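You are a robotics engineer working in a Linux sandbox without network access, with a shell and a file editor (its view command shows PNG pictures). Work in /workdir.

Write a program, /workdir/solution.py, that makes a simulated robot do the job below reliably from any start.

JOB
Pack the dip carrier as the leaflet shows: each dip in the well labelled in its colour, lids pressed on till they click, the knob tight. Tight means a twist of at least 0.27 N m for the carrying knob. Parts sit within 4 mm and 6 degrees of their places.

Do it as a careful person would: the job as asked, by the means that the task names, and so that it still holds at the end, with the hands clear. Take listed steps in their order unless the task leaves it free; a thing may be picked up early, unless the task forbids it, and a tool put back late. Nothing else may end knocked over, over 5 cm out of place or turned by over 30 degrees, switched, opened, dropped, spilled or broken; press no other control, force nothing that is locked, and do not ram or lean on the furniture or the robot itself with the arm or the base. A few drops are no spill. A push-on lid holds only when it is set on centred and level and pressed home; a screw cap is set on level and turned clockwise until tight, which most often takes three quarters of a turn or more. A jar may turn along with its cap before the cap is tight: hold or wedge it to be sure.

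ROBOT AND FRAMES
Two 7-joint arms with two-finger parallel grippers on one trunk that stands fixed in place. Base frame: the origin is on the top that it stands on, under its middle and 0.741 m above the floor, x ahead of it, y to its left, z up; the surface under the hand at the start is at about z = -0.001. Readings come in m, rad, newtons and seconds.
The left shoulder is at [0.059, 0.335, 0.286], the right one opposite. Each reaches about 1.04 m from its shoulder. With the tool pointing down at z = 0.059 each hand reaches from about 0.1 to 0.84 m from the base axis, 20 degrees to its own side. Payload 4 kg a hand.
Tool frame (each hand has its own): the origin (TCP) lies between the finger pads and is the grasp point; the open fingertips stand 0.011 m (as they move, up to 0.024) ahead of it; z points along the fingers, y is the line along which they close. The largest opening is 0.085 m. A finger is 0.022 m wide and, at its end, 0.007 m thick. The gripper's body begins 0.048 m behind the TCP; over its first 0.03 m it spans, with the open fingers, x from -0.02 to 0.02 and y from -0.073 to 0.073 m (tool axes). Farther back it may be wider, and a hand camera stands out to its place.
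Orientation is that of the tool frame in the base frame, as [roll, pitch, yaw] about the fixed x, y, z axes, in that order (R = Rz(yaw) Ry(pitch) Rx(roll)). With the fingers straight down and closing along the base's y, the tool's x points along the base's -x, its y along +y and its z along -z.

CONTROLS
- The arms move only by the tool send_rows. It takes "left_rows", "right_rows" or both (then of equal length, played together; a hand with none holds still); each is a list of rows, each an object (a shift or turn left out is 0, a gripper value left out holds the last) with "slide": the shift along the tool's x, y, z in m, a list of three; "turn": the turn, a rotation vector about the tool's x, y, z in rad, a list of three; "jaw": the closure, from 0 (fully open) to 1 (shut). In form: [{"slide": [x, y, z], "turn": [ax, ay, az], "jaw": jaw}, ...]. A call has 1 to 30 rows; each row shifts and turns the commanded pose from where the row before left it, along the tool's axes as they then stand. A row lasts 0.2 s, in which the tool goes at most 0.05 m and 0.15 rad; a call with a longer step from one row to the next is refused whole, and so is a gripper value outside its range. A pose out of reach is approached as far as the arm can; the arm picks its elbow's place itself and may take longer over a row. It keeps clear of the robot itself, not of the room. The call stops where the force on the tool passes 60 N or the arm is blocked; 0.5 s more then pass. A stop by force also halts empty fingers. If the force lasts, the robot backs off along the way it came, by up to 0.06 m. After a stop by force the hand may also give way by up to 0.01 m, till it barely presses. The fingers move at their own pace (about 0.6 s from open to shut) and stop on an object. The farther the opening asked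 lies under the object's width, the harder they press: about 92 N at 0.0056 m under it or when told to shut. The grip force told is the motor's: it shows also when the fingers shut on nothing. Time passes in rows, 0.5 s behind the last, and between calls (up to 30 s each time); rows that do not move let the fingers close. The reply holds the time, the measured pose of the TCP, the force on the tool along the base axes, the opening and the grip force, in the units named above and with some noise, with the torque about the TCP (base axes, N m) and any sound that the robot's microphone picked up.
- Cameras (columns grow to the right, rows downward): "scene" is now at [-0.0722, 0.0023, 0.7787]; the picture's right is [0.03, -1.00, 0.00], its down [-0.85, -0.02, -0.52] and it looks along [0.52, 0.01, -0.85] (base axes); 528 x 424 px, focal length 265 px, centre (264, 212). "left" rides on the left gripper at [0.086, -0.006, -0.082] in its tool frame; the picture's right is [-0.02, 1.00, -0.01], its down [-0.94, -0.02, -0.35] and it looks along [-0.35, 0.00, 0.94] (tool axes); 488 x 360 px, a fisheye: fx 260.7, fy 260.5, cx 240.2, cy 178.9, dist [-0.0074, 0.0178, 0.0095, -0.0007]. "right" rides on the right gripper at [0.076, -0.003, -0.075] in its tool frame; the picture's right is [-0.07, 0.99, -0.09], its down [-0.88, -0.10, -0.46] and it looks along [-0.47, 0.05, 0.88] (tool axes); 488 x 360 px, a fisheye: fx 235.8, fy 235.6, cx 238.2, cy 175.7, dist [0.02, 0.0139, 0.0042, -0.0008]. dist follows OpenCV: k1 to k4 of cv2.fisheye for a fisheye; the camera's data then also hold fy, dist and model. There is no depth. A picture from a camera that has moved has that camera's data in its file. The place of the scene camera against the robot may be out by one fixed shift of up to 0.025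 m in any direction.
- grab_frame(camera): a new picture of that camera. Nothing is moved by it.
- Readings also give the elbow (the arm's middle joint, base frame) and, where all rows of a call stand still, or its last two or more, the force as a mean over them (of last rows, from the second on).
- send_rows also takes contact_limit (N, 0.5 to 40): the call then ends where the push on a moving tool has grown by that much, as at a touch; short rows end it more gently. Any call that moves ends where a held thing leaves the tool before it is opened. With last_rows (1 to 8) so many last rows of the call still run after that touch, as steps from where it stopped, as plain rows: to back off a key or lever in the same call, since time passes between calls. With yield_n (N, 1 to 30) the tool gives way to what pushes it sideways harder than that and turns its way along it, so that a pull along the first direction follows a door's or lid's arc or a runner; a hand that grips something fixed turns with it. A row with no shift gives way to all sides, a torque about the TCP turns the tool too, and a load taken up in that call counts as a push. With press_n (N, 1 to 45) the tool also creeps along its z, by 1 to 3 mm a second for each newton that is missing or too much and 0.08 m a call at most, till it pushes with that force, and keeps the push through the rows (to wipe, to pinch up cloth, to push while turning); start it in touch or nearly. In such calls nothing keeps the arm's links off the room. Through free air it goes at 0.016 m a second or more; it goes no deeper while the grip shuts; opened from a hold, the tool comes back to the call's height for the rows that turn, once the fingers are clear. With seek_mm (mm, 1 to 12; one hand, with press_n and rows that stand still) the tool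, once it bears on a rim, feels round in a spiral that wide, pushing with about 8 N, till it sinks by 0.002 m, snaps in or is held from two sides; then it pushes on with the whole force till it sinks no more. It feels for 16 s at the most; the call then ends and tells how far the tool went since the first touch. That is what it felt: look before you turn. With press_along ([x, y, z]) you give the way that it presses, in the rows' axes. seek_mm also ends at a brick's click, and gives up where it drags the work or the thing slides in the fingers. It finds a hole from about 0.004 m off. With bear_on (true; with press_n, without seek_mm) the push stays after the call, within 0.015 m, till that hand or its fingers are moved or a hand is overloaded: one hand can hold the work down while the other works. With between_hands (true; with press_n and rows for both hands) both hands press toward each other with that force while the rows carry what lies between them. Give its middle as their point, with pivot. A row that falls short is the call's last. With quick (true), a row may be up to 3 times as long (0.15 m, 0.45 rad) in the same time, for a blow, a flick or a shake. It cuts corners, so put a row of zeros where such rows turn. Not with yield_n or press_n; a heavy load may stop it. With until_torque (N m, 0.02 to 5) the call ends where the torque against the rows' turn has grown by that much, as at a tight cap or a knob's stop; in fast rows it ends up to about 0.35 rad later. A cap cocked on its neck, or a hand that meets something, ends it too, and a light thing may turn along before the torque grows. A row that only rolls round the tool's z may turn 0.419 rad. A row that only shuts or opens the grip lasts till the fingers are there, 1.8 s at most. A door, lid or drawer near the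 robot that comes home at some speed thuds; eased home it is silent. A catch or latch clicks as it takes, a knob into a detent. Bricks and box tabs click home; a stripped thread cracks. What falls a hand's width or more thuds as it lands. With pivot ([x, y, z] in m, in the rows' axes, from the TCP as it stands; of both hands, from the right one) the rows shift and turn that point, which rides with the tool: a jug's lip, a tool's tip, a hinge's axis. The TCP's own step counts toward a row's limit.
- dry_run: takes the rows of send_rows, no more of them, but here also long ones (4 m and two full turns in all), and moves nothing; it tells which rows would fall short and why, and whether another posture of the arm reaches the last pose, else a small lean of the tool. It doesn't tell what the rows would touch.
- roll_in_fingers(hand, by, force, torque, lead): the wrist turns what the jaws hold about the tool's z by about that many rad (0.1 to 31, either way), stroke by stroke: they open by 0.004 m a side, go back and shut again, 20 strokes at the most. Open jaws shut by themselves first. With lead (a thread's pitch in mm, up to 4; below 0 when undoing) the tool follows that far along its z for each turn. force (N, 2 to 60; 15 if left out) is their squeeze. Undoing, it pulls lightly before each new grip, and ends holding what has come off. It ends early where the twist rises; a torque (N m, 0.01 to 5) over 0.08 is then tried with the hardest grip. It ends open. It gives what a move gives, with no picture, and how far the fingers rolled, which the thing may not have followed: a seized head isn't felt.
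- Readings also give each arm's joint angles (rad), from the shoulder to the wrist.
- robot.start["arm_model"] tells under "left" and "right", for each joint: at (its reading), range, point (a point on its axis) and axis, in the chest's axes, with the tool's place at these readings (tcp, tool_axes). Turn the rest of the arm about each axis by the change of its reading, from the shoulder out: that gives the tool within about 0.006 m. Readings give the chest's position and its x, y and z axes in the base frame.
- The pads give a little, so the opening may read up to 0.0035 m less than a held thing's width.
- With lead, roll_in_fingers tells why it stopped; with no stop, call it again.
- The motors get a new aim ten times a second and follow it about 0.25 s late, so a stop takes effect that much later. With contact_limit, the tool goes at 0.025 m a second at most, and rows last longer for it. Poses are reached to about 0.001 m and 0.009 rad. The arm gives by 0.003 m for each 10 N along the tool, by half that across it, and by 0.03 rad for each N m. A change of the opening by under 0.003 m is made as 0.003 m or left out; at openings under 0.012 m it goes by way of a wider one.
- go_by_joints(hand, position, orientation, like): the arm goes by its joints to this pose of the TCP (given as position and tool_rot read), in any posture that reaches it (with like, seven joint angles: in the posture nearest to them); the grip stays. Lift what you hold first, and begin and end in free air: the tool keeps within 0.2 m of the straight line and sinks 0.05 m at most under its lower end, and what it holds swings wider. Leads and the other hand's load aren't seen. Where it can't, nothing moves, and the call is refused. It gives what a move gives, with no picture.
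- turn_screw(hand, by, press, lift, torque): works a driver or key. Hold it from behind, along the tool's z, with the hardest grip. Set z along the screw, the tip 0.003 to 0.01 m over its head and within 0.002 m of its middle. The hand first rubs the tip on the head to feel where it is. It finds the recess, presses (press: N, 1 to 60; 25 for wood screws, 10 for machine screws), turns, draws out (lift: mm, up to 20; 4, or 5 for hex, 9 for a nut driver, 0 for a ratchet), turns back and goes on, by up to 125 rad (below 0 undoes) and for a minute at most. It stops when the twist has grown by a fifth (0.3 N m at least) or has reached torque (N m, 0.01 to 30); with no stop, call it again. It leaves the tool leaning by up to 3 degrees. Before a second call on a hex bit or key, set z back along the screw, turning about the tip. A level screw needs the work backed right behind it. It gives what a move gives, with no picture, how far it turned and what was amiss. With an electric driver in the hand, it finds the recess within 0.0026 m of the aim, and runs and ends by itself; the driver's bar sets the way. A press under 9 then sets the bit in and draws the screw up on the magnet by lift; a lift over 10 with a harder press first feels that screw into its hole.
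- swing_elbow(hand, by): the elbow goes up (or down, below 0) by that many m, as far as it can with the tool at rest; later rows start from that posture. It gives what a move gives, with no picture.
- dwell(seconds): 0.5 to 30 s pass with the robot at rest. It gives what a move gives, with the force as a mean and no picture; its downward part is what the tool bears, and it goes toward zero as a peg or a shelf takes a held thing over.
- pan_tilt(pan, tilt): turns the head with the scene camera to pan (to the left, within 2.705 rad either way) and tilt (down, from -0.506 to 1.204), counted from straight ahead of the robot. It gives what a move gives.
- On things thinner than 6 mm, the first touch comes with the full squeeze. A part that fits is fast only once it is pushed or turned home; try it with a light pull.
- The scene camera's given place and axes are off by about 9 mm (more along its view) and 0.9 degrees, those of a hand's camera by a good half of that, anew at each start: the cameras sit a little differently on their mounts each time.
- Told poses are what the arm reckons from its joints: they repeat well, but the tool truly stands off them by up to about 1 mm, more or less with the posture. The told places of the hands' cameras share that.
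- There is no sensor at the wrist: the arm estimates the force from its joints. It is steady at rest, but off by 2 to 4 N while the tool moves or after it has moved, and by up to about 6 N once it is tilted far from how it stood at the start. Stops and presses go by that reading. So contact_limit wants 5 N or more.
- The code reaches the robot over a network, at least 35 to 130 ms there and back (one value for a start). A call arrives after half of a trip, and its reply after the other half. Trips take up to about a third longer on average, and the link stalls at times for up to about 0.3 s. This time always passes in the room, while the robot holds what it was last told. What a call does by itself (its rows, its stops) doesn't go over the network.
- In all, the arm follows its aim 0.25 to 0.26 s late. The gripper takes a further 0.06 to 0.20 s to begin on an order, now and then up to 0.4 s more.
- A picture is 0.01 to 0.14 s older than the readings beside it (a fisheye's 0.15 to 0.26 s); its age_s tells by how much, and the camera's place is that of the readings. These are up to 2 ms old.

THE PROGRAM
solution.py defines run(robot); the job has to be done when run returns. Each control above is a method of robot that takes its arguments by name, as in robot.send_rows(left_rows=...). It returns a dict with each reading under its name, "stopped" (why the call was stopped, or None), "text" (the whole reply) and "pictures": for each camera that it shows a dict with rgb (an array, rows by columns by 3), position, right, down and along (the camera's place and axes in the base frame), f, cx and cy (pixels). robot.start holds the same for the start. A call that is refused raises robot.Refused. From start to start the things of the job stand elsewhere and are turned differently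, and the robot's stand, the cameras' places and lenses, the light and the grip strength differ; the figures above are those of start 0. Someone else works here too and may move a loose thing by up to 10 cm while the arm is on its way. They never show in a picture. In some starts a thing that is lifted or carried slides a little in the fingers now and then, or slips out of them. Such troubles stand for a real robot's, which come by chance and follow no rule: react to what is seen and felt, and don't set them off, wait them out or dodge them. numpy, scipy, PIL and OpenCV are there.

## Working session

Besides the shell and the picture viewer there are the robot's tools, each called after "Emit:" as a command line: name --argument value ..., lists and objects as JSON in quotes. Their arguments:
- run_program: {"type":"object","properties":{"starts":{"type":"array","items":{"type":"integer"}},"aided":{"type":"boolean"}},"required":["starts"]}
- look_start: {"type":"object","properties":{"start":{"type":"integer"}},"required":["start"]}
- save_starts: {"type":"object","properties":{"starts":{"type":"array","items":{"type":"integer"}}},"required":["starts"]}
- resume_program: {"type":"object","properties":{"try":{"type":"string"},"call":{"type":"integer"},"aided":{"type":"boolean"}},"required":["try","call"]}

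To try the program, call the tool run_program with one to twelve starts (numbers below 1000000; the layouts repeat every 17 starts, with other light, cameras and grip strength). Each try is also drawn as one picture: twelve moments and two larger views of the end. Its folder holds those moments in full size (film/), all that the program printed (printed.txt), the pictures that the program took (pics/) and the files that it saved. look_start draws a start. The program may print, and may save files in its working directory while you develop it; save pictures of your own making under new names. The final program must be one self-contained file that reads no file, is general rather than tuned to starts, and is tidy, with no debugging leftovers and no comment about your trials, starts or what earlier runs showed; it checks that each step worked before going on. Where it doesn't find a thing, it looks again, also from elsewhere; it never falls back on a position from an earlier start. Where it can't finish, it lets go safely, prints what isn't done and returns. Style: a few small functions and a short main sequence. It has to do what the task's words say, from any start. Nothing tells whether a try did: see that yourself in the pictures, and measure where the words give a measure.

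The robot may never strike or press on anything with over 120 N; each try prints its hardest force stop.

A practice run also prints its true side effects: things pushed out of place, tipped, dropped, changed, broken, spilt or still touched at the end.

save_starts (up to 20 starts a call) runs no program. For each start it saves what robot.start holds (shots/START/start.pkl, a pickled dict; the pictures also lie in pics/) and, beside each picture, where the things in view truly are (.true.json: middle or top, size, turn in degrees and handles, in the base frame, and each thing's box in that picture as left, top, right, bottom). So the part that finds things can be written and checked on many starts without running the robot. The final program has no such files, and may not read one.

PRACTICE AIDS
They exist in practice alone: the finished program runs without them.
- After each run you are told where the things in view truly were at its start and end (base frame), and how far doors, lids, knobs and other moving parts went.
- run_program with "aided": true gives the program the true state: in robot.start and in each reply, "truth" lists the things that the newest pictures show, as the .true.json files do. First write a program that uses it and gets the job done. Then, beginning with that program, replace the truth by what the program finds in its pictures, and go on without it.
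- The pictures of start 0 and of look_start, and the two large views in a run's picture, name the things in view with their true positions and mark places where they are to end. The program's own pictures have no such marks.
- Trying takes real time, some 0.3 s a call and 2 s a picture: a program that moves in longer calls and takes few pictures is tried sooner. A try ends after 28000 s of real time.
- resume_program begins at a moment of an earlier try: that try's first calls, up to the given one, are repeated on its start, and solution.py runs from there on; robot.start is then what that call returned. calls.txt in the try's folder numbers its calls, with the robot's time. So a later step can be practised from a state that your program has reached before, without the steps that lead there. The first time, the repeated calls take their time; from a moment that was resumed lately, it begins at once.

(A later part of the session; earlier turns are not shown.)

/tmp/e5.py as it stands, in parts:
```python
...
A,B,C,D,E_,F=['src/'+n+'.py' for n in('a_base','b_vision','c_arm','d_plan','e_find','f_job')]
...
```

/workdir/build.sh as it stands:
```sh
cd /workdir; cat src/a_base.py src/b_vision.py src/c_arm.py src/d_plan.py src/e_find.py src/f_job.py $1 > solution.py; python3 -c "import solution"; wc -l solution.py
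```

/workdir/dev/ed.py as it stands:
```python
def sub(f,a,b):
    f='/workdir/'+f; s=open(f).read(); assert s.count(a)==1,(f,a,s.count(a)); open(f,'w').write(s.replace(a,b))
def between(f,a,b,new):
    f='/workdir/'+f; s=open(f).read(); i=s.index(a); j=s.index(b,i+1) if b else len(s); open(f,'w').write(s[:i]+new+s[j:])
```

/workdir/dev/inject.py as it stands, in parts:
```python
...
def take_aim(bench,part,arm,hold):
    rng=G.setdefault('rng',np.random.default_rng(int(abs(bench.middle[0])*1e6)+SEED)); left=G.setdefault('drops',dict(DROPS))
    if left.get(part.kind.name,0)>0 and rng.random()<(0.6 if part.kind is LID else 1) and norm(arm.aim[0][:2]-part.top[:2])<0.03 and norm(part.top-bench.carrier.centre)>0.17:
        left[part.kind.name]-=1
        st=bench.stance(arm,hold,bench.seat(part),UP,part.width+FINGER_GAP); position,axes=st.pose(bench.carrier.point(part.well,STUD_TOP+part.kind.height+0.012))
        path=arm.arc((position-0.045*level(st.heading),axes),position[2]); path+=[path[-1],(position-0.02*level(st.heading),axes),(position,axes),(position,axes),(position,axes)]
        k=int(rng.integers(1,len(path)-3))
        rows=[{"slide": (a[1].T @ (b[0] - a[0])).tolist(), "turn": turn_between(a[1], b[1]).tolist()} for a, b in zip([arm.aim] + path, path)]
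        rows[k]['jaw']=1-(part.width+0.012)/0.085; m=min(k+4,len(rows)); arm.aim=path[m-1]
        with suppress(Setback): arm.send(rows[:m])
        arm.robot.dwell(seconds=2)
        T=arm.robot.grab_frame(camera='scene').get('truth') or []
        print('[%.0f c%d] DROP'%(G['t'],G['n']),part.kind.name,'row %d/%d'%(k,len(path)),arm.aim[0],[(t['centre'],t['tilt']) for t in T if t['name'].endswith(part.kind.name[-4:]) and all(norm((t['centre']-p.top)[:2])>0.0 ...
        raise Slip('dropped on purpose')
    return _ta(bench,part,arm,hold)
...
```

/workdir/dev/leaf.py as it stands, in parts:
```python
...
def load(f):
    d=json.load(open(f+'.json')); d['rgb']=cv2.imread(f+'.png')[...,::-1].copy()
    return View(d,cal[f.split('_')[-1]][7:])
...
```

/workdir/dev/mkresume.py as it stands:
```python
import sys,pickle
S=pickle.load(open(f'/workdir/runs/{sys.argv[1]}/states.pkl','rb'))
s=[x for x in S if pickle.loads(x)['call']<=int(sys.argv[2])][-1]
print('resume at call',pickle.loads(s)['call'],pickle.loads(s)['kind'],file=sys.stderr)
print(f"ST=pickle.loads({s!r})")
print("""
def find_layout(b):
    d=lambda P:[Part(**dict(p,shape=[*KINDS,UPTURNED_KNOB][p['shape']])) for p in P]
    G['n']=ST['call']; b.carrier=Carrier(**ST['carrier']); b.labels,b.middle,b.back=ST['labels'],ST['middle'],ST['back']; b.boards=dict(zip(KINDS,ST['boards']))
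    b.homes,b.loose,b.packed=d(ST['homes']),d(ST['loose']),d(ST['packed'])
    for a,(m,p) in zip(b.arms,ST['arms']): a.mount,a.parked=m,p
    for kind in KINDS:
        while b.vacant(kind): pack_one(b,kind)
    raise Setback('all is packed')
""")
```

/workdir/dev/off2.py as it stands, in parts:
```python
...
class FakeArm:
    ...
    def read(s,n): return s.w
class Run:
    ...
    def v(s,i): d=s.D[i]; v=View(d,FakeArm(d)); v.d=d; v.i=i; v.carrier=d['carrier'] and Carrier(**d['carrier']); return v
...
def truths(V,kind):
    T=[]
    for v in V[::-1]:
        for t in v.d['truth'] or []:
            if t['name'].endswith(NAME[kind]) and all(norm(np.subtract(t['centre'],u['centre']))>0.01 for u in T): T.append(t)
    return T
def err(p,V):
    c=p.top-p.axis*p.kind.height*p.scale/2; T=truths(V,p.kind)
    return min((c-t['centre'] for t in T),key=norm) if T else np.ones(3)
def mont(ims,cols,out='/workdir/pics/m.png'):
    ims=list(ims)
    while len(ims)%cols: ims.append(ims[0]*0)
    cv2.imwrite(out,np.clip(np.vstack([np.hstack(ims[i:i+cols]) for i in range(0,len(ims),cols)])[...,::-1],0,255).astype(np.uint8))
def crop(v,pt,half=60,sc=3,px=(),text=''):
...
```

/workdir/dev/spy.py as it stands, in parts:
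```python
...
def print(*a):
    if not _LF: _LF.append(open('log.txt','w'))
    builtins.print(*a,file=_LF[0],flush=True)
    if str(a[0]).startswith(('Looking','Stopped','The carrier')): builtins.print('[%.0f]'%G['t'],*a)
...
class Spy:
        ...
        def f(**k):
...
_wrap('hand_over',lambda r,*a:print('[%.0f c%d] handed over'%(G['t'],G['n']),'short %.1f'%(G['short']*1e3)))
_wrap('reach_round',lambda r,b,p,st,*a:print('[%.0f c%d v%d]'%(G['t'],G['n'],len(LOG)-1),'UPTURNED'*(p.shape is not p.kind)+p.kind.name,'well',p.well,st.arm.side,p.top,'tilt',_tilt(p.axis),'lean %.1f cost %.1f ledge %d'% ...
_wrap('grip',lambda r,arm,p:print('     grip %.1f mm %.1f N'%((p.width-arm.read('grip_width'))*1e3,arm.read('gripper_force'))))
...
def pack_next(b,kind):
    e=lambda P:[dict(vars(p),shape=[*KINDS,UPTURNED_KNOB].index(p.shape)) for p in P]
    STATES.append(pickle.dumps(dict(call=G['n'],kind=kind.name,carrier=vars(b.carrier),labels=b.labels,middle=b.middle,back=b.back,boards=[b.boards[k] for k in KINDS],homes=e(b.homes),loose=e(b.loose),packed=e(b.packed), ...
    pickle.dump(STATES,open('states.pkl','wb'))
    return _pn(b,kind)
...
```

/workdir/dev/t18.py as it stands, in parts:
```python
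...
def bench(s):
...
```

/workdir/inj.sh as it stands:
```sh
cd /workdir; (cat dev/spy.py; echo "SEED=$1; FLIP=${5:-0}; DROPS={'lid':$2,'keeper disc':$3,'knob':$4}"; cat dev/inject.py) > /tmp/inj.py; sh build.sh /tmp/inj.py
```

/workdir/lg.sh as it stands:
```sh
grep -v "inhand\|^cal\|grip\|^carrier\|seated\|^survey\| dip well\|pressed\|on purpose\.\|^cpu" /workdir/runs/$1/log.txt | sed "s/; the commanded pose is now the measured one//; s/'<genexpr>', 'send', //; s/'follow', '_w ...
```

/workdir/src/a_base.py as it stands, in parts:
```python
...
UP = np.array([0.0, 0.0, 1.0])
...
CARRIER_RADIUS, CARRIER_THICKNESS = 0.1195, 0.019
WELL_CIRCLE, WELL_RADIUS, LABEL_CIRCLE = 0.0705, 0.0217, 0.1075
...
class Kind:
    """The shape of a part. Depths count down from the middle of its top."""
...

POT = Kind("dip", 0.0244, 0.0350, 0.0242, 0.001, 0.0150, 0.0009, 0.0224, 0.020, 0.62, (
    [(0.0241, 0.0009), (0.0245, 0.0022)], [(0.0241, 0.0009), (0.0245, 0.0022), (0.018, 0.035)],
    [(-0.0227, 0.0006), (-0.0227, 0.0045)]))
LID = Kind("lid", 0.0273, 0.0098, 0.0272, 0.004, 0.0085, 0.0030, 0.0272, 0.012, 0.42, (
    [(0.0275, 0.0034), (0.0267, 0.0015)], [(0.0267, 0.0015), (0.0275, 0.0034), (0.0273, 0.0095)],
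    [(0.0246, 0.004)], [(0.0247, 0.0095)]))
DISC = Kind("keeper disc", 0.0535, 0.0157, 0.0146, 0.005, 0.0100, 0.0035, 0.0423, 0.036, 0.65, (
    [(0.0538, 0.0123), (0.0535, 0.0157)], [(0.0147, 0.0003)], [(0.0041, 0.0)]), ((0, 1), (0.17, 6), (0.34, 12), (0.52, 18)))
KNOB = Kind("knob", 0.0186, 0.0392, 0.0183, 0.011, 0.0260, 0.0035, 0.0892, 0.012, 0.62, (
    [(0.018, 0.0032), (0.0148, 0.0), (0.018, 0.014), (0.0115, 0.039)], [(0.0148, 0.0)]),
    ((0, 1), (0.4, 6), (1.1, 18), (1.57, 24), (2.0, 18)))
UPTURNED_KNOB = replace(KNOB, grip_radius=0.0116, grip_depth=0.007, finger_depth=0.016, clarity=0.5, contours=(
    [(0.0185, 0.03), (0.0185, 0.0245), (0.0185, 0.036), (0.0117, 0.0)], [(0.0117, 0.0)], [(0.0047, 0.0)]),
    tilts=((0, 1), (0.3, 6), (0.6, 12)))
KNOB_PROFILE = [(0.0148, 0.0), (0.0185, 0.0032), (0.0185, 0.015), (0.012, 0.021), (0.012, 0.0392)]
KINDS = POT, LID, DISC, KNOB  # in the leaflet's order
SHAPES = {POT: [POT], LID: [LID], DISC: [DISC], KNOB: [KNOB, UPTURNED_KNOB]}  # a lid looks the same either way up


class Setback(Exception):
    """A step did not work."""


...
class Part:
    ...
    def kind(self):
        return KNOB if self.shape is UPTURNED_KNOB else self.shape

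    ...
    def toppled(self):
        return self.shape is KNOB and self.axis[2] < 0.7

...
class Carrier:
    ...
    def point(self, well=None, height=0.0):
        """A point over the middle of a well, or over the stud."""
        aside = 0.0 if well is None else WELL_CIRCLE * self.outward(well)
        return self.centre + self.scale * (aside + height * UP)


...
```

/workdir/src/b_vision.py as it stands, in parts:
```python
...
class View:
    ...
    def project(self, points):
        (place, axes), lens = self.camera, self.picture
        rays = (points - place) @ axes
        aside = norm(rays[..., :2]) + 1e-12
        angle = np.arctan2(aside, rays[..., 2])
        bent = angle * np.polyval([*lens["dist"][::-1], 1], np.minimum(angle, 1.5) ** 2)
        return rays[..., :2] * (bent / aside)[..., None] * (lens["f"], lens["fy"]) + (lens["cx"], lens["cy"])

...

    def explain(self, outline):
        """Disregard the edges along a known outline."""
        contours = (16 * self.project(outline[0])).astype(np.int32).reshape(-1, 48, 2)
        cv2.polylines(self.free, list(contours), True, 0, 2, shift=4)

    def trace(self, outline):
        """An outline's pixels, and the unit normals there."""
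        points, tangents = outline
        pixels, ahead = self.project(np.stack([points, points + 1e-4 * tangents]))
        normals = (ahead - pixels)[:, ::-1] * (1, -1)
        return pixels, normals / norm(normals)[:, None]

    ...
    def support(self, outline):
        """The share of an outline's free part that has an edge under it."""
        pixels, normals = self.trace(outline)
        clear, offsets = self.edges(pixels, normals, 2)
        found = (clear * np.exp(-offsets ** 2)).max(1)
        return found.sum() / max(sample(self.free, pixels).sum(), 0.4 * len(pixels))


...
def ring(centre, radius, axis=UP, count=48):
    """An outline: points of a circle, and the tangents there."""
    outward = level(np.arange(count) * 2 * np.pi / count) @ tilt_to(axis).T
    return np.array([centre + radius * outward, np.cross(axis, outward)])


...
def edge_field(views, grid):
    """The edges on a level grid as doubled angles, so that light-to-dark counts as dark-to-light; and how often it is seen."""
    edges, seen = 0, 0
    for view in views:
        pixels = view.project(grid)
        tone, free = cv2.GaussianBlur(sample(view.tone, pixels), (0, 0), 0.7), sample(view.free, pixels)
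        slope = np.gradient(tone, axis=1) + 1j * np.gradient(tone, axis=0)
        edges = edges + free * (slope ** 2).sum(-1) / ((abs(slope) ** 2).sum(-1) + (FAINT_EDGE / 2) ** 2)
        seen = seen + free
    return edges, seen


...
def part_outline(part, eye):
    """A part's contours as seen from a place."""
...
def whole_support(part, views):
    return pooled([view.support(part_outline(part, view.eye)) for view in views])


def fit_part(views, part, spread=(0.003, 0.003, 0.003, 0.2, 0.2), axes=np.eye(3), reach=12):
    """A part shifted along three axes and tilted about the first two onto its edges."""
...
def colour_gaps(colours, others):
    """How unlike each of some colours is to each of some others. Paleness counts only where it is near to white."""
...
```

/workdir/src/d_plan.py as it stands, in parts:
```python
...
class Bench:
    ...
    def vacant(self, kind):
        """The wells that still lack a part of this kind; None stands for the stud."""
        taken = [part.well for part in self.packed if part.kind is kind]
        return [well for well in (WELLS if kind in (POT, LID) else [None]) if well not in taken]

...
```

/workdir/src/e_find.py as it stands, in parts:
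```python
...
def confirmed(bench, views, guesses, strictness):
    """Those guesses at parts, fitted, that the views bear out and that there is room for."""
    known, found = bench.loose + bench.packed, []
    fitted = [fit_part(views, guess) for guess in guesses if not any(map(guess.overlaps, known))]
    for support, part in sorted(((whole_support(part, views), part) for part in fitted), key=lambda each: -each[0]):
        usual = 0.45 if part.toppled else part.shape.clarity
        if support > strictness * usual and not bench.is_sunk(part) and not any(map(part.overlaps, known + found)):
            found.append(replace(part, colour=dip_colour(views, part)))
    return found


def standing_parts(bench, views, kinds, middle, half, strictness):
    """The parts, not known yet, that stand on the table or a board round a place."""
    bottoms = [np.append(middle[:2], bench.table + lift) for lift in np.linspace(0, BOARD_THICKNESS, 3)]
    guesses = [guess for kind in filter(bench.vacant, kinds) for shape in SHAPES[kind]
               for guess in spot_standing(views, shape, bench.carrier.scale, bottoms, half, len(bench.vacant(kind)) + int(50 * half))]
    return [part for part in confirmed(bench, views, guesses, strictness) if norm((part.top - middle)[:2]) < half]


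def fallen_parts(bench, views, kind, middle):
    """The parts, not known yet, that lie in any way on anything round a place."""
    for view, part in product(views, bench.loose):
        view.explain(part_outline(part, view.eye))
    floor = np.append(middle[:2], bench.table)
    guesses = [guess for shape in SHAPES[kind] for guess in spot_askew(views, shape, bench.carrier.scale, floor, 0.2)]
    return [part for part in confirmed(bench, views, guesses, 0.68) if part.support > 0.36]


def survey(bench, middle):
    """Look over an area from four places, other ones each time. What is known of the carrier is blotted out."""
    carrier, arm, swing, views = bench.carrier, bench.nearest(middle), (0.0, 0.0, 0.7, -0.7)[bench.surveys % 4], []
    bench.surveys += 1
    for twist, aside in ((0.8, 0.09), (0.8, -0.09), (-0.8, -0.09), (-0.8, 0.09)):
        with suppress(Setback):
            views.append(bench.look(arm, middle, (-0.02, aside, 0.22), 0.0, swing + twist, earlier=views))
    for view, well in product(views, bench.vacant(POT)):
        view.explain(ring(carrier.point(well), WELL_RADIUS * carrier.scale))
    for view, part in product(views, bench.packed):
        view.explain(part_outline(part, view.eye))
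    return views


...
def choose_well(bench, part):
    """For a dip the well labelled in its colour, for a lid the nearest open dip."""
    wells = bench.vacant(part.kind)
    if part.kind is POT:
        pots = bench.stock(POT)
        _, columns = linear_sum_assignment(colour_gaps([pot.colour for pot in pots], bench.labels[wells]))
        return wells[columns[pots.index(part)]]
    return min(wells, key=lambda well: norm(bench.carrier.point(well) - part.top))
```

```bash
cd /workdir && python3 - <<'E'
import json,glob,numpy as np
for s in range(0,51,2):
    T=[]
    for c in('scene','left','right'): T+=json.load(open(f'/workdir/shots/{s}/pics/000_{c}.true.json'))['things']
    g=lambda n:[t for t in T if t['name'].endswith(n)]
    if not g('leaflet') or not g('carrier'): continue
    l,c=g('leaflet')[0],g('carrier')[0]; a=np.radians(l['yaw']+90); d=np.subtract(l['centre'],c['centre'])
    print(s,l['size'],l['tilt'],l['foot_top_z'],'behind %.3f aside %.3f'%(d[0]*np.cos(a)+d[1]*np.sin(a),-d[0]*np.sin(a)+d[1]*np.cos(a)))
E
cat > /tmp/a.py <<'E'
exec(open('/workdir/dev/off2.py').read())
R=Run('037_start31'); n=len(R.D)
print([(i,R.D[i]['tag']) for i in range(n-7,n)])
mont([R.D[i]['rgb'] for i in range(n-4,n)],2)
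E
python3 /tmp/a.py; grep -n "^survey" runs/037_start31/log.txt | head -8 | cut -c1-300
```

```text
2 [0.42, 0.193, 0.265] 0 [-0.003, 0.263] behind 0.271 aside -0.005
4 [0.42, 0.193, 0.265] 0 [-0.009, 0.257] behind 0.245 aside -0.002
16 [0.42, 0.193, 0.265] 0 [-0.001, 0.265] behind 0.262 aside 0.016
20 [0.42, 0.193, 0.265] 0 [-0.009, 0.256] behind 0.263 aside -0.005
26 [0.42, 0.193, 0.265] 0 [-0.001, 0.264] behind 0.284 aside -0.020
36 [0.42, 0.193, 0.265] 0 [-0.003, 0.263] behind 0.271 aside -0.005
50 [0.42, 0.193, 0.265] 0 [-0.001, 0.265] behind 0.262 aside 0.016
[(149, 'find_carrier<recover'), (150, 'survey<search'), (151, 'survey<search'), (152, 'survey<search'), (153, 'survey<search'), (154, 'inspect'), (155, 'inspect')]
3:survey v20 [ 0.4055 -0.2373] [('kno', 504, -151, 43, 0.81, 0), ('lid', 432, -135, 14, 0.85, 2), ('lid', 466, -291, 15, 0.83, 0), ('lid', 318, -141, 14, 0.73, 1), ('lid', 563, -214, 10, 0.54, 13), ('lid', 297, -227, 14, 0.69, 0), ('lid', 335, -319, 15, 0.66, 1)]
4:survey v24 [0.3665 0.3213] [('dip', 428, 395, 42, 0.48, 3), ('dip', 347, 392, 40, 0.64, 2), ('dip', 367, 234, 39, 0.54, 2), ('kee', 450, 264, 21, 0.66, 1), ('dip', 343, 307, 39, 0.56, 3), ('dip', 300, 232, 39, 0.54, 4), ('dip', 249, 407, 36, 0.55, 5)]
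11:survey v37 [0.3681 0.2338] [('dip', 346, 392, 41, 0.66, 3), ('dip', 343, 307, 39, 0.53, 4), ('dip', 286, 249, 36, 0.52, 6), ('kee', 449, 264, 21, 0.65, 0), ('dip', 430, 394, 39, 0.46, 6)]
13:survey v41 [0.3665 0.3213] [('dip', 429, 395, 39, 0.64, 3), ('kee', 450, 264, 21, 0.67, 0), ('dip', 343, 307, 39, 0.67, 3), ('dip', 287, 250, 40, 0.45, 4), ('dip', 347, 392, 40, 0.53, 3)]
15:survey v45 [0.3853 0.0457] []
17:survey v49 [0.1969 0.3095] [('dip', 287, 250, 40, 0.59, 2), ('dip', 346, 392, 40, 0.62, 3), ('dip', 250, 407, 39, 0.49, 7), ('dip', 343, 307, 38, 0.61, 6)]
42:survey v82 [ 0.3257 -0.0628] [('kno', 504, -151, 43, 0.78, 1), ('lid', 432, -135, 14, 0.85, 0), ('lid', 315, -135, 14, 0.87, 0), ('lid', 297, -227, 14, 0.73, 0), ('lid', 581, -58, 4, 0.38, 21)]
55:survey v98 [0.3194 0.0272] []
```

View /workdir/pics/m.png

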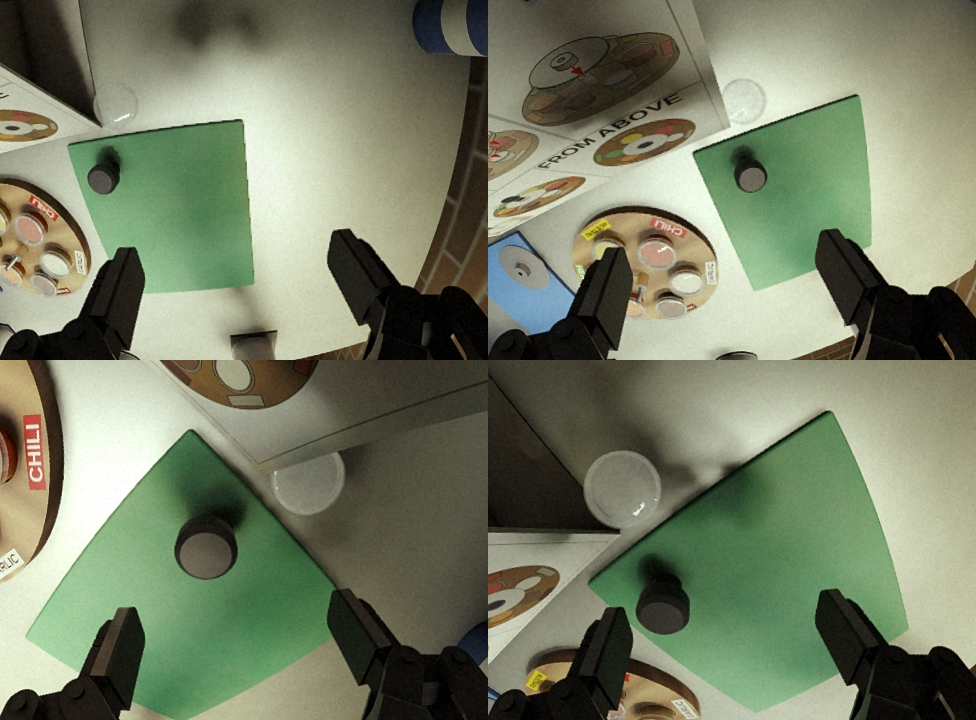

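```bash
cd /workdir && python3 - <<'E'
exec(open('/workdir/dev/ed.py').read())
A,B,C,D,E,F=['src/'+n+'.py' for n in 'a_base b_vision c_arm d_plan e_find f_job'.split()]
between(A,'KNOB = Kind(','class Setback','''KNOB = Kind("knob", 0.0186, 0.0392, 0.0183, 0.011, 0.0260, 0.0035, 0.0892, 0.012, 0.62, (
    [(0.018, 0.0032), (0.0148, 0.0), (0.018, 0.014), (0.0115, 0.039)], [(0.0148, 0.0)]), ((0, 1), (0.3, 6), (0.6, 12)))
UPTURNED_KNOB = replace(KNOB, grip_radius=0.0116, grip_depth=0.007, finger_depth=0.016, clarity=0.5, contours=(
    [(0.0185, 0.03), (0.0185, 0.0245), (0.0185, 0.036), (0.0117, 0.0)], [(0.0117, 0.0)], [(0.0047, 0.0)]))
TOPPLED_KNOB = replace(KNOB, clarity=0.45, tilts=((0.9, 18), (1.25, 24), (1.57, 24), (1.9, 24), (2.25, 18)))
KNOB_PROFILE = [(0.0148, 0.0), (0.0185, 0.0032), (0.0185, 0.015), (0.012, 0.021), (0.012, 0.0392)]
KINDS = POT, LID, DISC, KNOB  # in the leaflet's order
SHAPES = {POT: [POT], LID: [LID], DISC: [DISC], KNOB: [KNOB, UPTURNED_KNOB, TOPPLED_KNOB]}  # a lid looks alike either way up


''')
sub(A,'KNOB if self.shape is UPTURNED_KNOB else self.shape','KNOB if self.shape in SHAPES[KNOB] else self.shape')
sub(A,'return self.shape is KNOB and self.axis[2] < 0.7','return self.shape is TOPPLED_KNOB')
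sub(E,'''        usual = 0.45 if part.toppled else part.shape.clarity
        if support > strictness * usual and''','''        if support > strictness * part.shape.clarity and''')
sub(E,'for shape in SHAPES[kind]\n','for shape in SHAPES[kind] if shape is not TOPPLED_KNOB\n')
sub(E,'''    for view, well in product(views, bench.vacant(POT)):
        view.explain(ring(carrier.point(well), WELL_RADIUS * carrier.scale))
    for view, part in product(views, bench.packed):
        view.explain(part_outline(part, view.eye))
''','''    rims = [ring(carrier.point(None, height), CARRIER_RADIUS * carrier.scale) for height in (0, -CARRIER_THICKNESS)]
    wells = [ring(carrier.point(well), WELL_RADIUS * carrier.scale) for well in bench.vacant(POT)]
    for view in views:
        view.explain(rims + wells + [part_outline(part, view.eye) for part in bench.packed])
''')
sub(E,'''    for view, part in product(views, bench.loose):
        view.explain(part_outline(part, view.eye))
''','''    for view in views:
        view.explain([part_outline(part, view.eye) for part in bench.loose])
''')
between(B,'    def explain','    def trace','''    def explain(self, outlines):
        """Disregard the edges along known outlines."""
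        for points, _ in outlines:
            contours = (16 * self.project(points)).astype(np.int32).reshape(-1, 48, 2)
            cv2.polylines(self.free, list(contours), True, 0, 2, shift=4)

''')
E
cat > /tmp/a.py <<'E'
exec(open('/workdir/dev/off2.py').read())
R=Run('037_start31'); ims=[]
for n in (24,41):
  V=[R.v(i) for i in range(n-4,n)]; sc=V[0].carrier.scale
  for t in truths(V,POT):
    g=Part(POT,sc,np.array(t['centre'])+.0175*sc*UP); f=fit_part(V,g)
    print(n,t['name'],'%.2f %.2f'%(f.support,whole_support(f,V)),np.round([v.support(part_outline(f,v.eye)) for v in V],2),(err(f,V)*1e3).round(1))
    if t['name'][0]=='b': ims+=[crop(v,g.top,35,4) for v in V]
mont(ims,4)
E
python3 /tmp/a.py
```

```text
24 barbecue dip 0.53 0.42 [0.6  0.27 0.35 0.3 ] [-2.  -1.5 -3.9]
24 garlic dip 0.64 0.51 [0.49 0.49 0.38 0.56] [-0.3  0.4  0.9]
24 chili dip 0.56 0.47 [0.24 0.43 0.47 0.5 ] [-1.2  1.1 -0.8]
24 mustard dip 0.54 0.43 [0.4  0.35 0.49 0.41] [-0.8  0.8 -0.4]
24 herb dip 0.48 0.54 [0.55 0.52 0.43 0.57] [-1.9 -1.   2.8]
24 curry dip 0.58 0.46 [0.4  0.46 0.4  0.53] [-1.   0.2 -0.1]
41 barbecue dip 0.30 0.31 [0.41 0.   0.36 0.15] [0.8 1.1 0.3]
41 garlic dip 0.62 0.44 [0.46 0.44 0.41 0.43] [ 1.3  1.1 -2.6]
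41 chili dip 0.46 0.44 [0.36 0.41 0.56 0.33] [0.5 1.2 0.9]
41 mustard dip 0.53 0.38 [0.32 0.44 0.   0.  ] [-3.2 -2.8 -1.4]
41 herb dip 0.62 0.49 [0.49 0.4  0.53 0.45] [0.2 0.2 0.2]
41 curry dip 0.61 0.45 [0.39 0.4  0.48 0.49] [-0.3  0.9 -0.2]
```

View /workdir/pics/m.png

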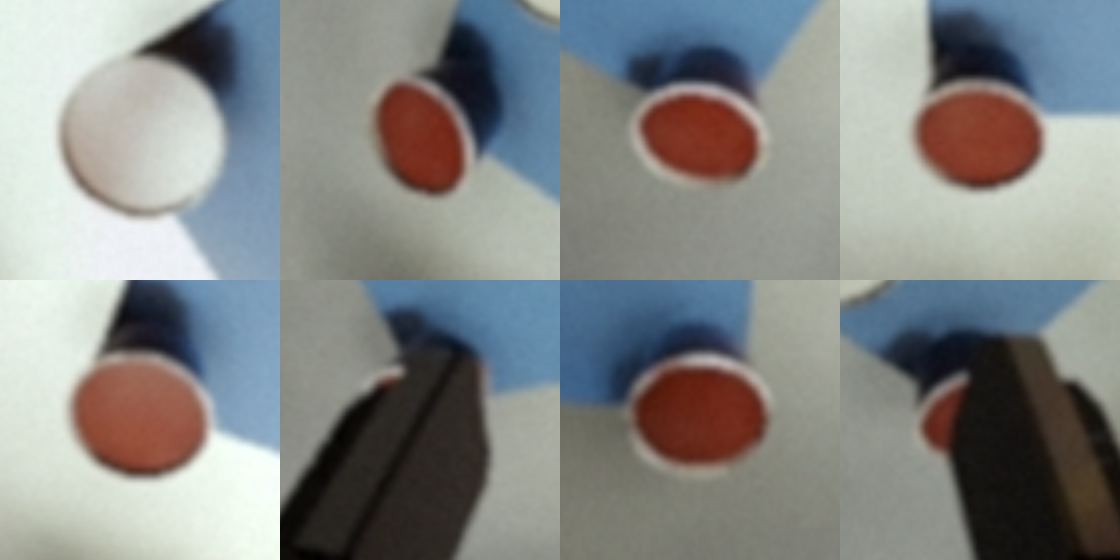

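```bash
cd /workdir && python3 - <<'E'
exec(open('/workdir/dev/ed.py').read())
A,B,C,D,E,F=['src/'+n+'.py' for n in 'a_base b_vision c_arm d_plan e_find f_job'.split()]
sub(A,'0.0224, 0.020, 0.62, (','0.0224, 0.020, 0.56, (')
sub(E,'linear_sum_assignment(colour_gaps([pot.colour for pot in pots], bench.labels[wells]))','linear_sum_assignment(np.minimum(colour_gaps([pot.colour for pot in pots], bench.labels[wells]), 2))')
for f in('dev/spy.py','dev/mkresume.py'): sub(f,'UPTURNED_KNOB]','UPTURNED_KNOB,TOPPLED_KNOB]')
sub('dev/spy.py',"'UPTURNED'*(p.shape is not p.kind)","'UPTURNED'*(p.shape is UPTURNED_KNOB)")
sub('dev/inject.py',"k=int(rng.integers(1,len(path)-3))","k=int(rng.integers(3,len(path)-3))")
E
sh inj.sh 2 3 1 4
```

```text
1528 solution.py
```

Emit:
run_program --starts '[28,34,36]' --aided true

```text
start 28: the program ran to its end; ended at 1690 s after 1046 calls; force stops 0; side effects: none; picture: runs/038_start28/film.png
truly, at the start (base frame, m): dip carrier middle [0.423, 0.129, 0.032], turned -83.0 degrees; barbecue dip middle [0.445, 0.489, 0.02], turned -147.0 degrees; garlic dip middle [0.365, 0.424, 0.02], turned 34.0 degrees; chili dip middle [0.367, 0.307, 0.02], turned 86.0 degrees; mustard dip middle [0.305, 0.475, 0.02], turned 18.0 degrees; herb dip middle [0.282, 0.398, 0.02], turned 129.0 degrees; curry dip middle [0.289, 0.315, 0.02], turned 54.0 degrees; keeper disc middle [0.473, 0.382, 0.009], turned -15.0 degrees; dip lid middle [0.336, -0.232, 0.006], turned 132.0 degrees; dip lid middle [0.538, -0.036, 0.006], turned 50.0 degrees; dip lid middle [0.457, -0.219, 0.006], turned -26.0 degrees; dip lid middle [0.459, -0.043, 0.006], turned -128.0 degrees; dip lid middle [0.356, -0.081, 0.006], turned -50.0 degrees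; dip lid middle [0.56, -0.151, 0.006], turned -88.0 degrees; carrying knob middle [0.448, -0.142, 0.022], turned -34.0 degrees; dip lid board middle [0.46, -0.147, -0.004], turned -83.0 degrees
truly, at the end (base frame, m): dip carrier middle [0.423, 0.127, 0.032], turned -83.0 degrees; barbecue dip middle [0.346, 0.119, 0.017], turned 153.0 degrees; garlic dip middle [0.392, 0.056, 0.017], turned -41.0 degrees; chili dip middle [0.47, 0.064, 0.017], turned 64.0 degrees; mustard dip middle [0.5, 0.137, 0.017], turned -64.0 degrees; herb dip middle [0.453, 0.197, 0.017], turned 48.0 degrees; curry dip middle [0.378, 0.19, 0.017], turned 39.0 degrees; keeper disc middle [0.424, 0.128, 0.05], turned -142.0 degrees; dip lid middle [0.47, 0.064, 0.035], turned 95.0 degrees; dip lid middle [0.453, 0.197, 0.035], turned 21.0 degrees; dip lid middle [0.346, 0.119, 0.036], turned -128.0 degrees; dip lid middle [0.378, 0.19, 0.035], turned 76.0 degrees; dip lid middle [0.392, 0.056, 0.035], turned -50.0 degrees; dip lid middle [0.5, 0.137, 0.035], turned -102.0 degrees; carrying knob middle [0.423, 0.127, 0.08], turned -89.0 degrees; dip leaflet middle [0.667, 0.158, 0.123], turned -83.0 degrees
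[683] Looking again, since stopped in row 5 (right hand): the held thing left the tool; the commanded pose is now the measured one.
[1687] The carrier is packed and its knob is tight.

start 34: the program ran to its end; ended at 1597 s after 890 calls; force stops 0; side effects: none; picture: runs/038_start34/film.png
truly, at the start (base frame, m): dip carrier middle [0.399, 0.028, 0.037], turned -76.0 degrees; barbecue dip middle [0.463, 0.404, 0.027], turned -31.0 degrees; garlic dip middle [0.249, 0.428, 0.027], turned 35.0 degrees; chili dip middle [0.338, 0.223, 0.027], turned -10.0 degrees; mustard dip middle [0.315, 0.33, 0.027], turned -86.0 degrees; herb dip middle [0.328, 0.418, 0.027], turned 71.0 degrees; curry dip middle [0.271, 0.237, 0.027], turned -93.0 degrees; keeper disc middle [0.454, 0.304, 0.018], turned 101.0 degrees; dip lid middle [0.251, -0.155, 0.012], turned 115.0 degrees; dip lid middle [0.303, -0.263, 0.015], turned -95.0 degrees; dip lid middle [0.297, -0.391, 0.013], turned 23.0 degrees; dip lid middle [0.341, -0.171, 0.015], turned -65.0 degrees; dip lid middle [0.461, -0.18, 0.015], turned -151.0 degrees; dip lid middle [0.44, -0.27, 0.015], turned 88.0 degrees; carrying knob middle [0.501, -0.306, 0.029], turned 67.0 degrees; dip lid board middle [0.399, -0.253, 0.004], turned -81.0 degrees
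truly, at the end (base frame, m): dip carrier middle [0.4, 0.03, 0.037], turned -76.0 degrees; barbecue dip middle [0.332, 0.013, 0.023], turned -76.0 degrees; garlic dip middle [0.38, -0.039, 0.023], turned -32.0 degrees; chili dip middle [0.449, -0.022, 0.023], turned -32.0 degrees; mustard dip middle [0.469, 0.046, 0.023], turned -131.0 degrees; herb dip middle [0.419, 0.098, 0.023], turned 5.0 degrees; curry dip middle [0.35, 0.08, 0.023], turned -131.0 degrees; keeper disc middle [0.4, 0.031, 0.053], turned 58.0 degrees; dip lid middle [0.35, 0.08, 0.04], turned 47.0 degrees; dip lid middle [0.332, 0.013, 0.04], turned 9.0 degrees; dip lid middle [0.419, 0.098, 0.04], turned 121.0 degrees; dip lid middle [0.38, -0.039, 0.04], turned -75.0 degrees; dip lid middle [0.469, 0.046, 0.04], turned -90.0 degrees; dip lid middle [0.449, -0.022, 0.04], turned 41.0 degrees; carrying knob middle [0.4, 0.03, 0.081], turned 37.0 degrees; dip leaflet middle [0.639, 0.052, 0.132], turned -89.0 degrees
[368] Looking again, since the dip is not where it was.
[1595] The carrier is packed and its knob is tight.

start 36: the program ran to its end; ended at 1640 s after 971 calls; force stops 0; side effects: none; picture: runs/038_start36/film.png
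truly, at the start (base frame, m): dip carrier middle [0.262, 0.026, 0.038], turned -81.0 degrees; barbecue dip middle [0.154, 0.281, 0.026], turned 153.0 degrees; garlic dip middle [0.24, 0.308, 0.026], turned 89.0 degrees; chili dip middle [0.268, 0.233, 0.026], turned 83.0 degrees; mustard dip middle [0.182, 0.237, 0.026], turned 26.0 degrees; herb dip middle [0.178, 0.362, 0.026], turned -44.0 degrees; curry dip middle [0.387, 0.386, 0.026], turned -102.0 degrees; keeper disc middle [0.363, 0.257, 0.015], turned 23.0 degrees; dip lid middle [0.213, -0.18, 0.012], turned 132.0 degrees; dip lid middle [0.214, -0.253, 0.012], turned -11.0 degrees; dip lid middle [0.173, -0.359, 0.009], turned 34.0 degrees; dip lid middle [0.329, -0.168, 0.012], turned 23.0 degrees; dip lid middle [0.287, -0.233, 0.012], turned -14.0 degrees; dip lid middle [0.302, -0.373, 0.012], turned -139.0 degrees; carrying knob middle [0.375, -0.257, 0.028], turned 35.0 degrees; dip leaflet middle [0.533, 0.03, 0.13], turned -88.0 degrees
truly, at the end (base frame, m): dip carrier middle [0.262, 0.027, 0.038], turned -81.0 degrees; barbecue dip middle [0.185, 0.014, 0.023], turned 86.0 degrees; garlic dip middle [0.235, -0.044, 0.023], turned -23.0 degrees; chili dip middle [0.31, -0.032, 0.023], turned 52.0 degrees; mustard dip middle [0.339, 0.04, 0.023], turned 3.0 degrees; herb dip middle [0.289, 0.098, 0.023], turned -59.0 degrees; curry dip middle [0.214, 0.087, 0.023], turned 109.0 degrees; keeper disc middle [0.262, 0.028, 0.056], turned 128.0 degrees; dip lid middle [0.185, 0.014, 0.041], turned -172.0 degrees; dip lid middle [0.339, 0.04, 0.041], turned 34.0 degrees; dip lid middle [0.214, 0.087, 0.041], turned 78.0 degrees; dip lid middle [0.289, 0.098, 0.041], turned -134.0 degrees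; dip lid middle [0.235, -0.044, 0.041], turned -171.0 degrees; dip lid middle [0.31, -0.032, 0.041], turned -86.0 degrees; carrying knob middle [0.262, 0.027, 0.086], turned 68.0 degrees; dip leaflet middle [0.533, 0.03, 0.13], turned -88.0 degrees
[1638] The carrier is packed and its knob is tight.
```

```bash
cd /workdir; cat > lgs.sh <<'E'
cd /workdir; for d in runs/$1_*; do echo "== $d"; sh lg.sh $(basename $d) 190 | grep -v "tilt 0.0 lean -\?0.[0-9] cost [0-3]\.[0-9] .*tilt 0$\|fallen \[\]\|braced\|wring\|^The carrier\|'back_off'"; done
E
sh lgs.sh 038
```

```text
== runs/038_start28
[430 c293] DROP lid row 7/15 [0.4253 0.0614 0.1081] [([0.446, -0.032, 0.006], 180)]
[495 c332] DROP lid row 3/16 [ 0.463  -0.0685  0.108 ] [([0.508, -0.182, 0.006], 180)]
[542 c363] DROP lid row 12/16 [0.4697 0.0671 0.1079] [([0.434, 0.065, 0.044], 5)]
   fallen [(('lid', 435, 65, 50, 0.61, 5), 'err [1.  0.4 1. ] tilt 5')]
[584 c386 v84] lid well 5 right [0.4355 0.0658 0.0504] tilt 6.0 lean -0.0 cost 1.7 dip lid err [0.9 0.6 1. ] tilt 5
[616 c411 v88] lid well 0 right [ 0.5087 -0.1815  0.0151] tilt 0.0 lean -0.0 cost 0.0 dip lid err [0.7 0.5 3.8] tilt 180
   [668 s call 460] ['stopped in row 5 (right hand): the held thing left the tool'] ['line', 'set_on']
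[683 c470] put down right [ 0.3555 -0.081   0.0097] short 1.5
Looking again, since stopped in row 5 (right hand): the held thing left the tool.
   fallen [(('lid', 505, 135, 50, 0.66, 6), 'err [ 0.9 -1.3  4.7] tilt 180')]
[778 c510 v109] lid well 0 right [0.5043 0.1373 0.0511] tilt 0.0 lean -0.0 cost 0.0 dip lid err [0.3 0.3 4.8] tilt 180
[888 c591] handed over short -0.5
[906 c600] put down left [ 0.3555 -0.081   0.0097] short 1.1
[1061 c707 v130] lid well 2 right [ 0.4459 -0.0314  0.0151] tilt 0.0 lean -0.1 cost 0.5 dip lid err [-0.1  0.6  3.7] tilt 180
[1172 c788] handed over short -0.3
[1190 c797] put down left [ 0.3555 -0.081   0.0097] short 1.4
[1247 c840] DROP keeper disc row 5/14 [0.3855 0.1511 0.1176] [([0.436, 0.285, 0.017], 8)]
[1283 c865 v151] keeper disc left [0.4364 0.287  0.0254] tilt 8.5 lean -0.0 cost 0.5 keeper  err [ 0.4  0.7 -0.1] tilt 8
[1344 c904] DROP knob row 10/14 [0.4238 0.13   0.1292] [([0.402, 0.105, 0.066], 0)]
   fallen [(('kno', 402, 105, 87, 0.61, 1), 'err [0.9 0.7 0.5] tilt 0')]
== runs/038_start34
Looking again, since the dip is not where it was.
[508 c311] DROP lid row 4/14 [ 0.3583 -0.0734  0.1103] [([0.415, -0.171, 0.02], 11)]
[558 c343] DROP lid row 4/11 [ 0.3597 -0.0425  0.1104] [([0.344, -0.085, 0.019], 35)]
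   fallen [(('lid', 342, -86, 23, 0.52, 34), 'err [0.2 1.  0.4] tilt 35')]
[701 c399 v96] lid well 4 right [ 0.3427 -0.0883  0.0242] tilt 34.6 lean -0.3 cost 3.3 dip lid err [-0.1 -0.7  1.2] tilt 35
[744 c428 v100] lid well 5 right [ 0.4138 -0.1701  0.0269] tilt 14.1 lean -0.1 cost 0.6 dip lid err [-0.1  0.6  2.1] tilt 11
[754 c436] DROP lid row 6/14 [ 0.4097 -0.0455  0.1115] [([0.413, -0.096, 0.019], 36)]
   fallen [(('lid', 413, -97, 24, 0.4, 33), 'err [0.2 0.8 1. ] tilt 36')]
   fallen [(('lid', 413, -98, 25, 0.43, 38), 'err [0.3 0.5 2.2] tilt 36')]
[850 c482 v116] lid well 5 right [ 0.4137 -0.0992  0.0248] tilt 35.6 lean -0.0 cost 2.7 dip lid err [ 0.5 -0.3  1.8] tilt 36
[999 c589 v128] lid well 2 right [ 0.25   -0.1537  0.0189] tilt 16.1 lean -0.0 cost 0.5 dip lid err [-0.2  0.3  2.2] tilt 16
[1050 c623 v132] lid well 1 right [ 0.2972 -0.3929  0.0194] tilt 18.8 lean -0.1 cost 1.1 dip lid err [0.5 0.7 1.7] tilt 19
   [1124 s call 671] ['heard: thud'] ['take_aim', 'set_on', 'set_on', 'move_to_seat']
[1126 c673] DROP keeper disc row 3/14 [0.4088 0.1243 0.1187] [([0.444, 0.224, 0.018], 0)]
[1227 c738] DROP knob row 6/16 [ 0.393  -0.0304  0.129 ] [([0.451, -0.113, 0.022], 45)]
   fallen [(('kno', 454, -126, 35, 0.58, 47), 'err [-0.1  0.5 -0.3] tilt 45')]
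[1295 c765 v157] knob right [ 0.4546 -0.127   0.0358] tilt 45.5 lean -0.0 cost 1.6 carryin err [ 0.3 -0.3 -0.1] tilt 45
== runs/038_start36
[476 c304] DROP lid row 3/10 [ 0.3035 -0.0508  0.1146] [([0.308, -0.105, 0.018], 33)]
   fallen [(('lid', 310, -106, 22, 0.43, 31), 'err [ 1.   0.8 -0.4] tilt 33')]
   fallen [(('lid', 310, -107, 21, 0.53, 35), 'err [ 1.   0.7 -0.9] tilt 33')]
[562 c347] DROP lid row 8/14 [ 0.2363 -0.0446  0.1153] [([0.215, -0.193, 0.012], 0), ([0.193, -0.121, 0.009], 167)]
   fallen [(('lid', 310, -107, 22, 0.55, 34), 'err [ 0.8  0.5 -0.4] tilt 33')]
[636 c380 v80] lid well 4 right [ 0.193  -0.1195  0.0166] tilt 13.3 lean -0.0 cost 0.4 dip lid err [0.1 0.2 2.4] tilt 167
[742 c455] handed over short 0.2
[762 c465] put down left [ 0.2876 -0.2325  0.017 ] short 0.2
   [800 s call 486] ['heard: thud'] ['take_aim', 'set_on', 'set_on', 'move_to_seat']
[803 c488] DROP lid row 4/14 [ 0.2353 -0.105   0.1149] [([0.279, -0.167, 0.012], 0)]
   fallen [(('lid', 309, -107, 21, 0.53, 31), 'err [ 0.8  0.6 -1. ] tilt 33')]
[1045 c652 v113] lid well 1 right [ 0.3099 -0.1074  0.023 ] tilt 31.5 lean -0.0 cost 2.8 dip lid err [-0.1 -0.8  1.5] tilt 32
[1100 c691 v117] lid well 2 right [ 0.1724 -0.3598  0.0134] tilt 14.3 lean -0.7 cost 3.8 dip lid err [ 0.7 -0.6 -0.8] tilt 13
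   [1171 s call 738] ['stopped in row 4 (left hand): the held thing left the tool'] ['take_aim', 'set_on', 'set_on', 'move_to_seat']
[1174 c740] DROP keeper disc row 4/21 [0.3576 0.2328 0.1225] [([0.364, 0.255, 0.015], 0)]
[1278 c808] DROP knob row 5/15 [ 0.2688 -0.0368  0.1355] [([0.327, -0.113, 0.019], 0)]
```

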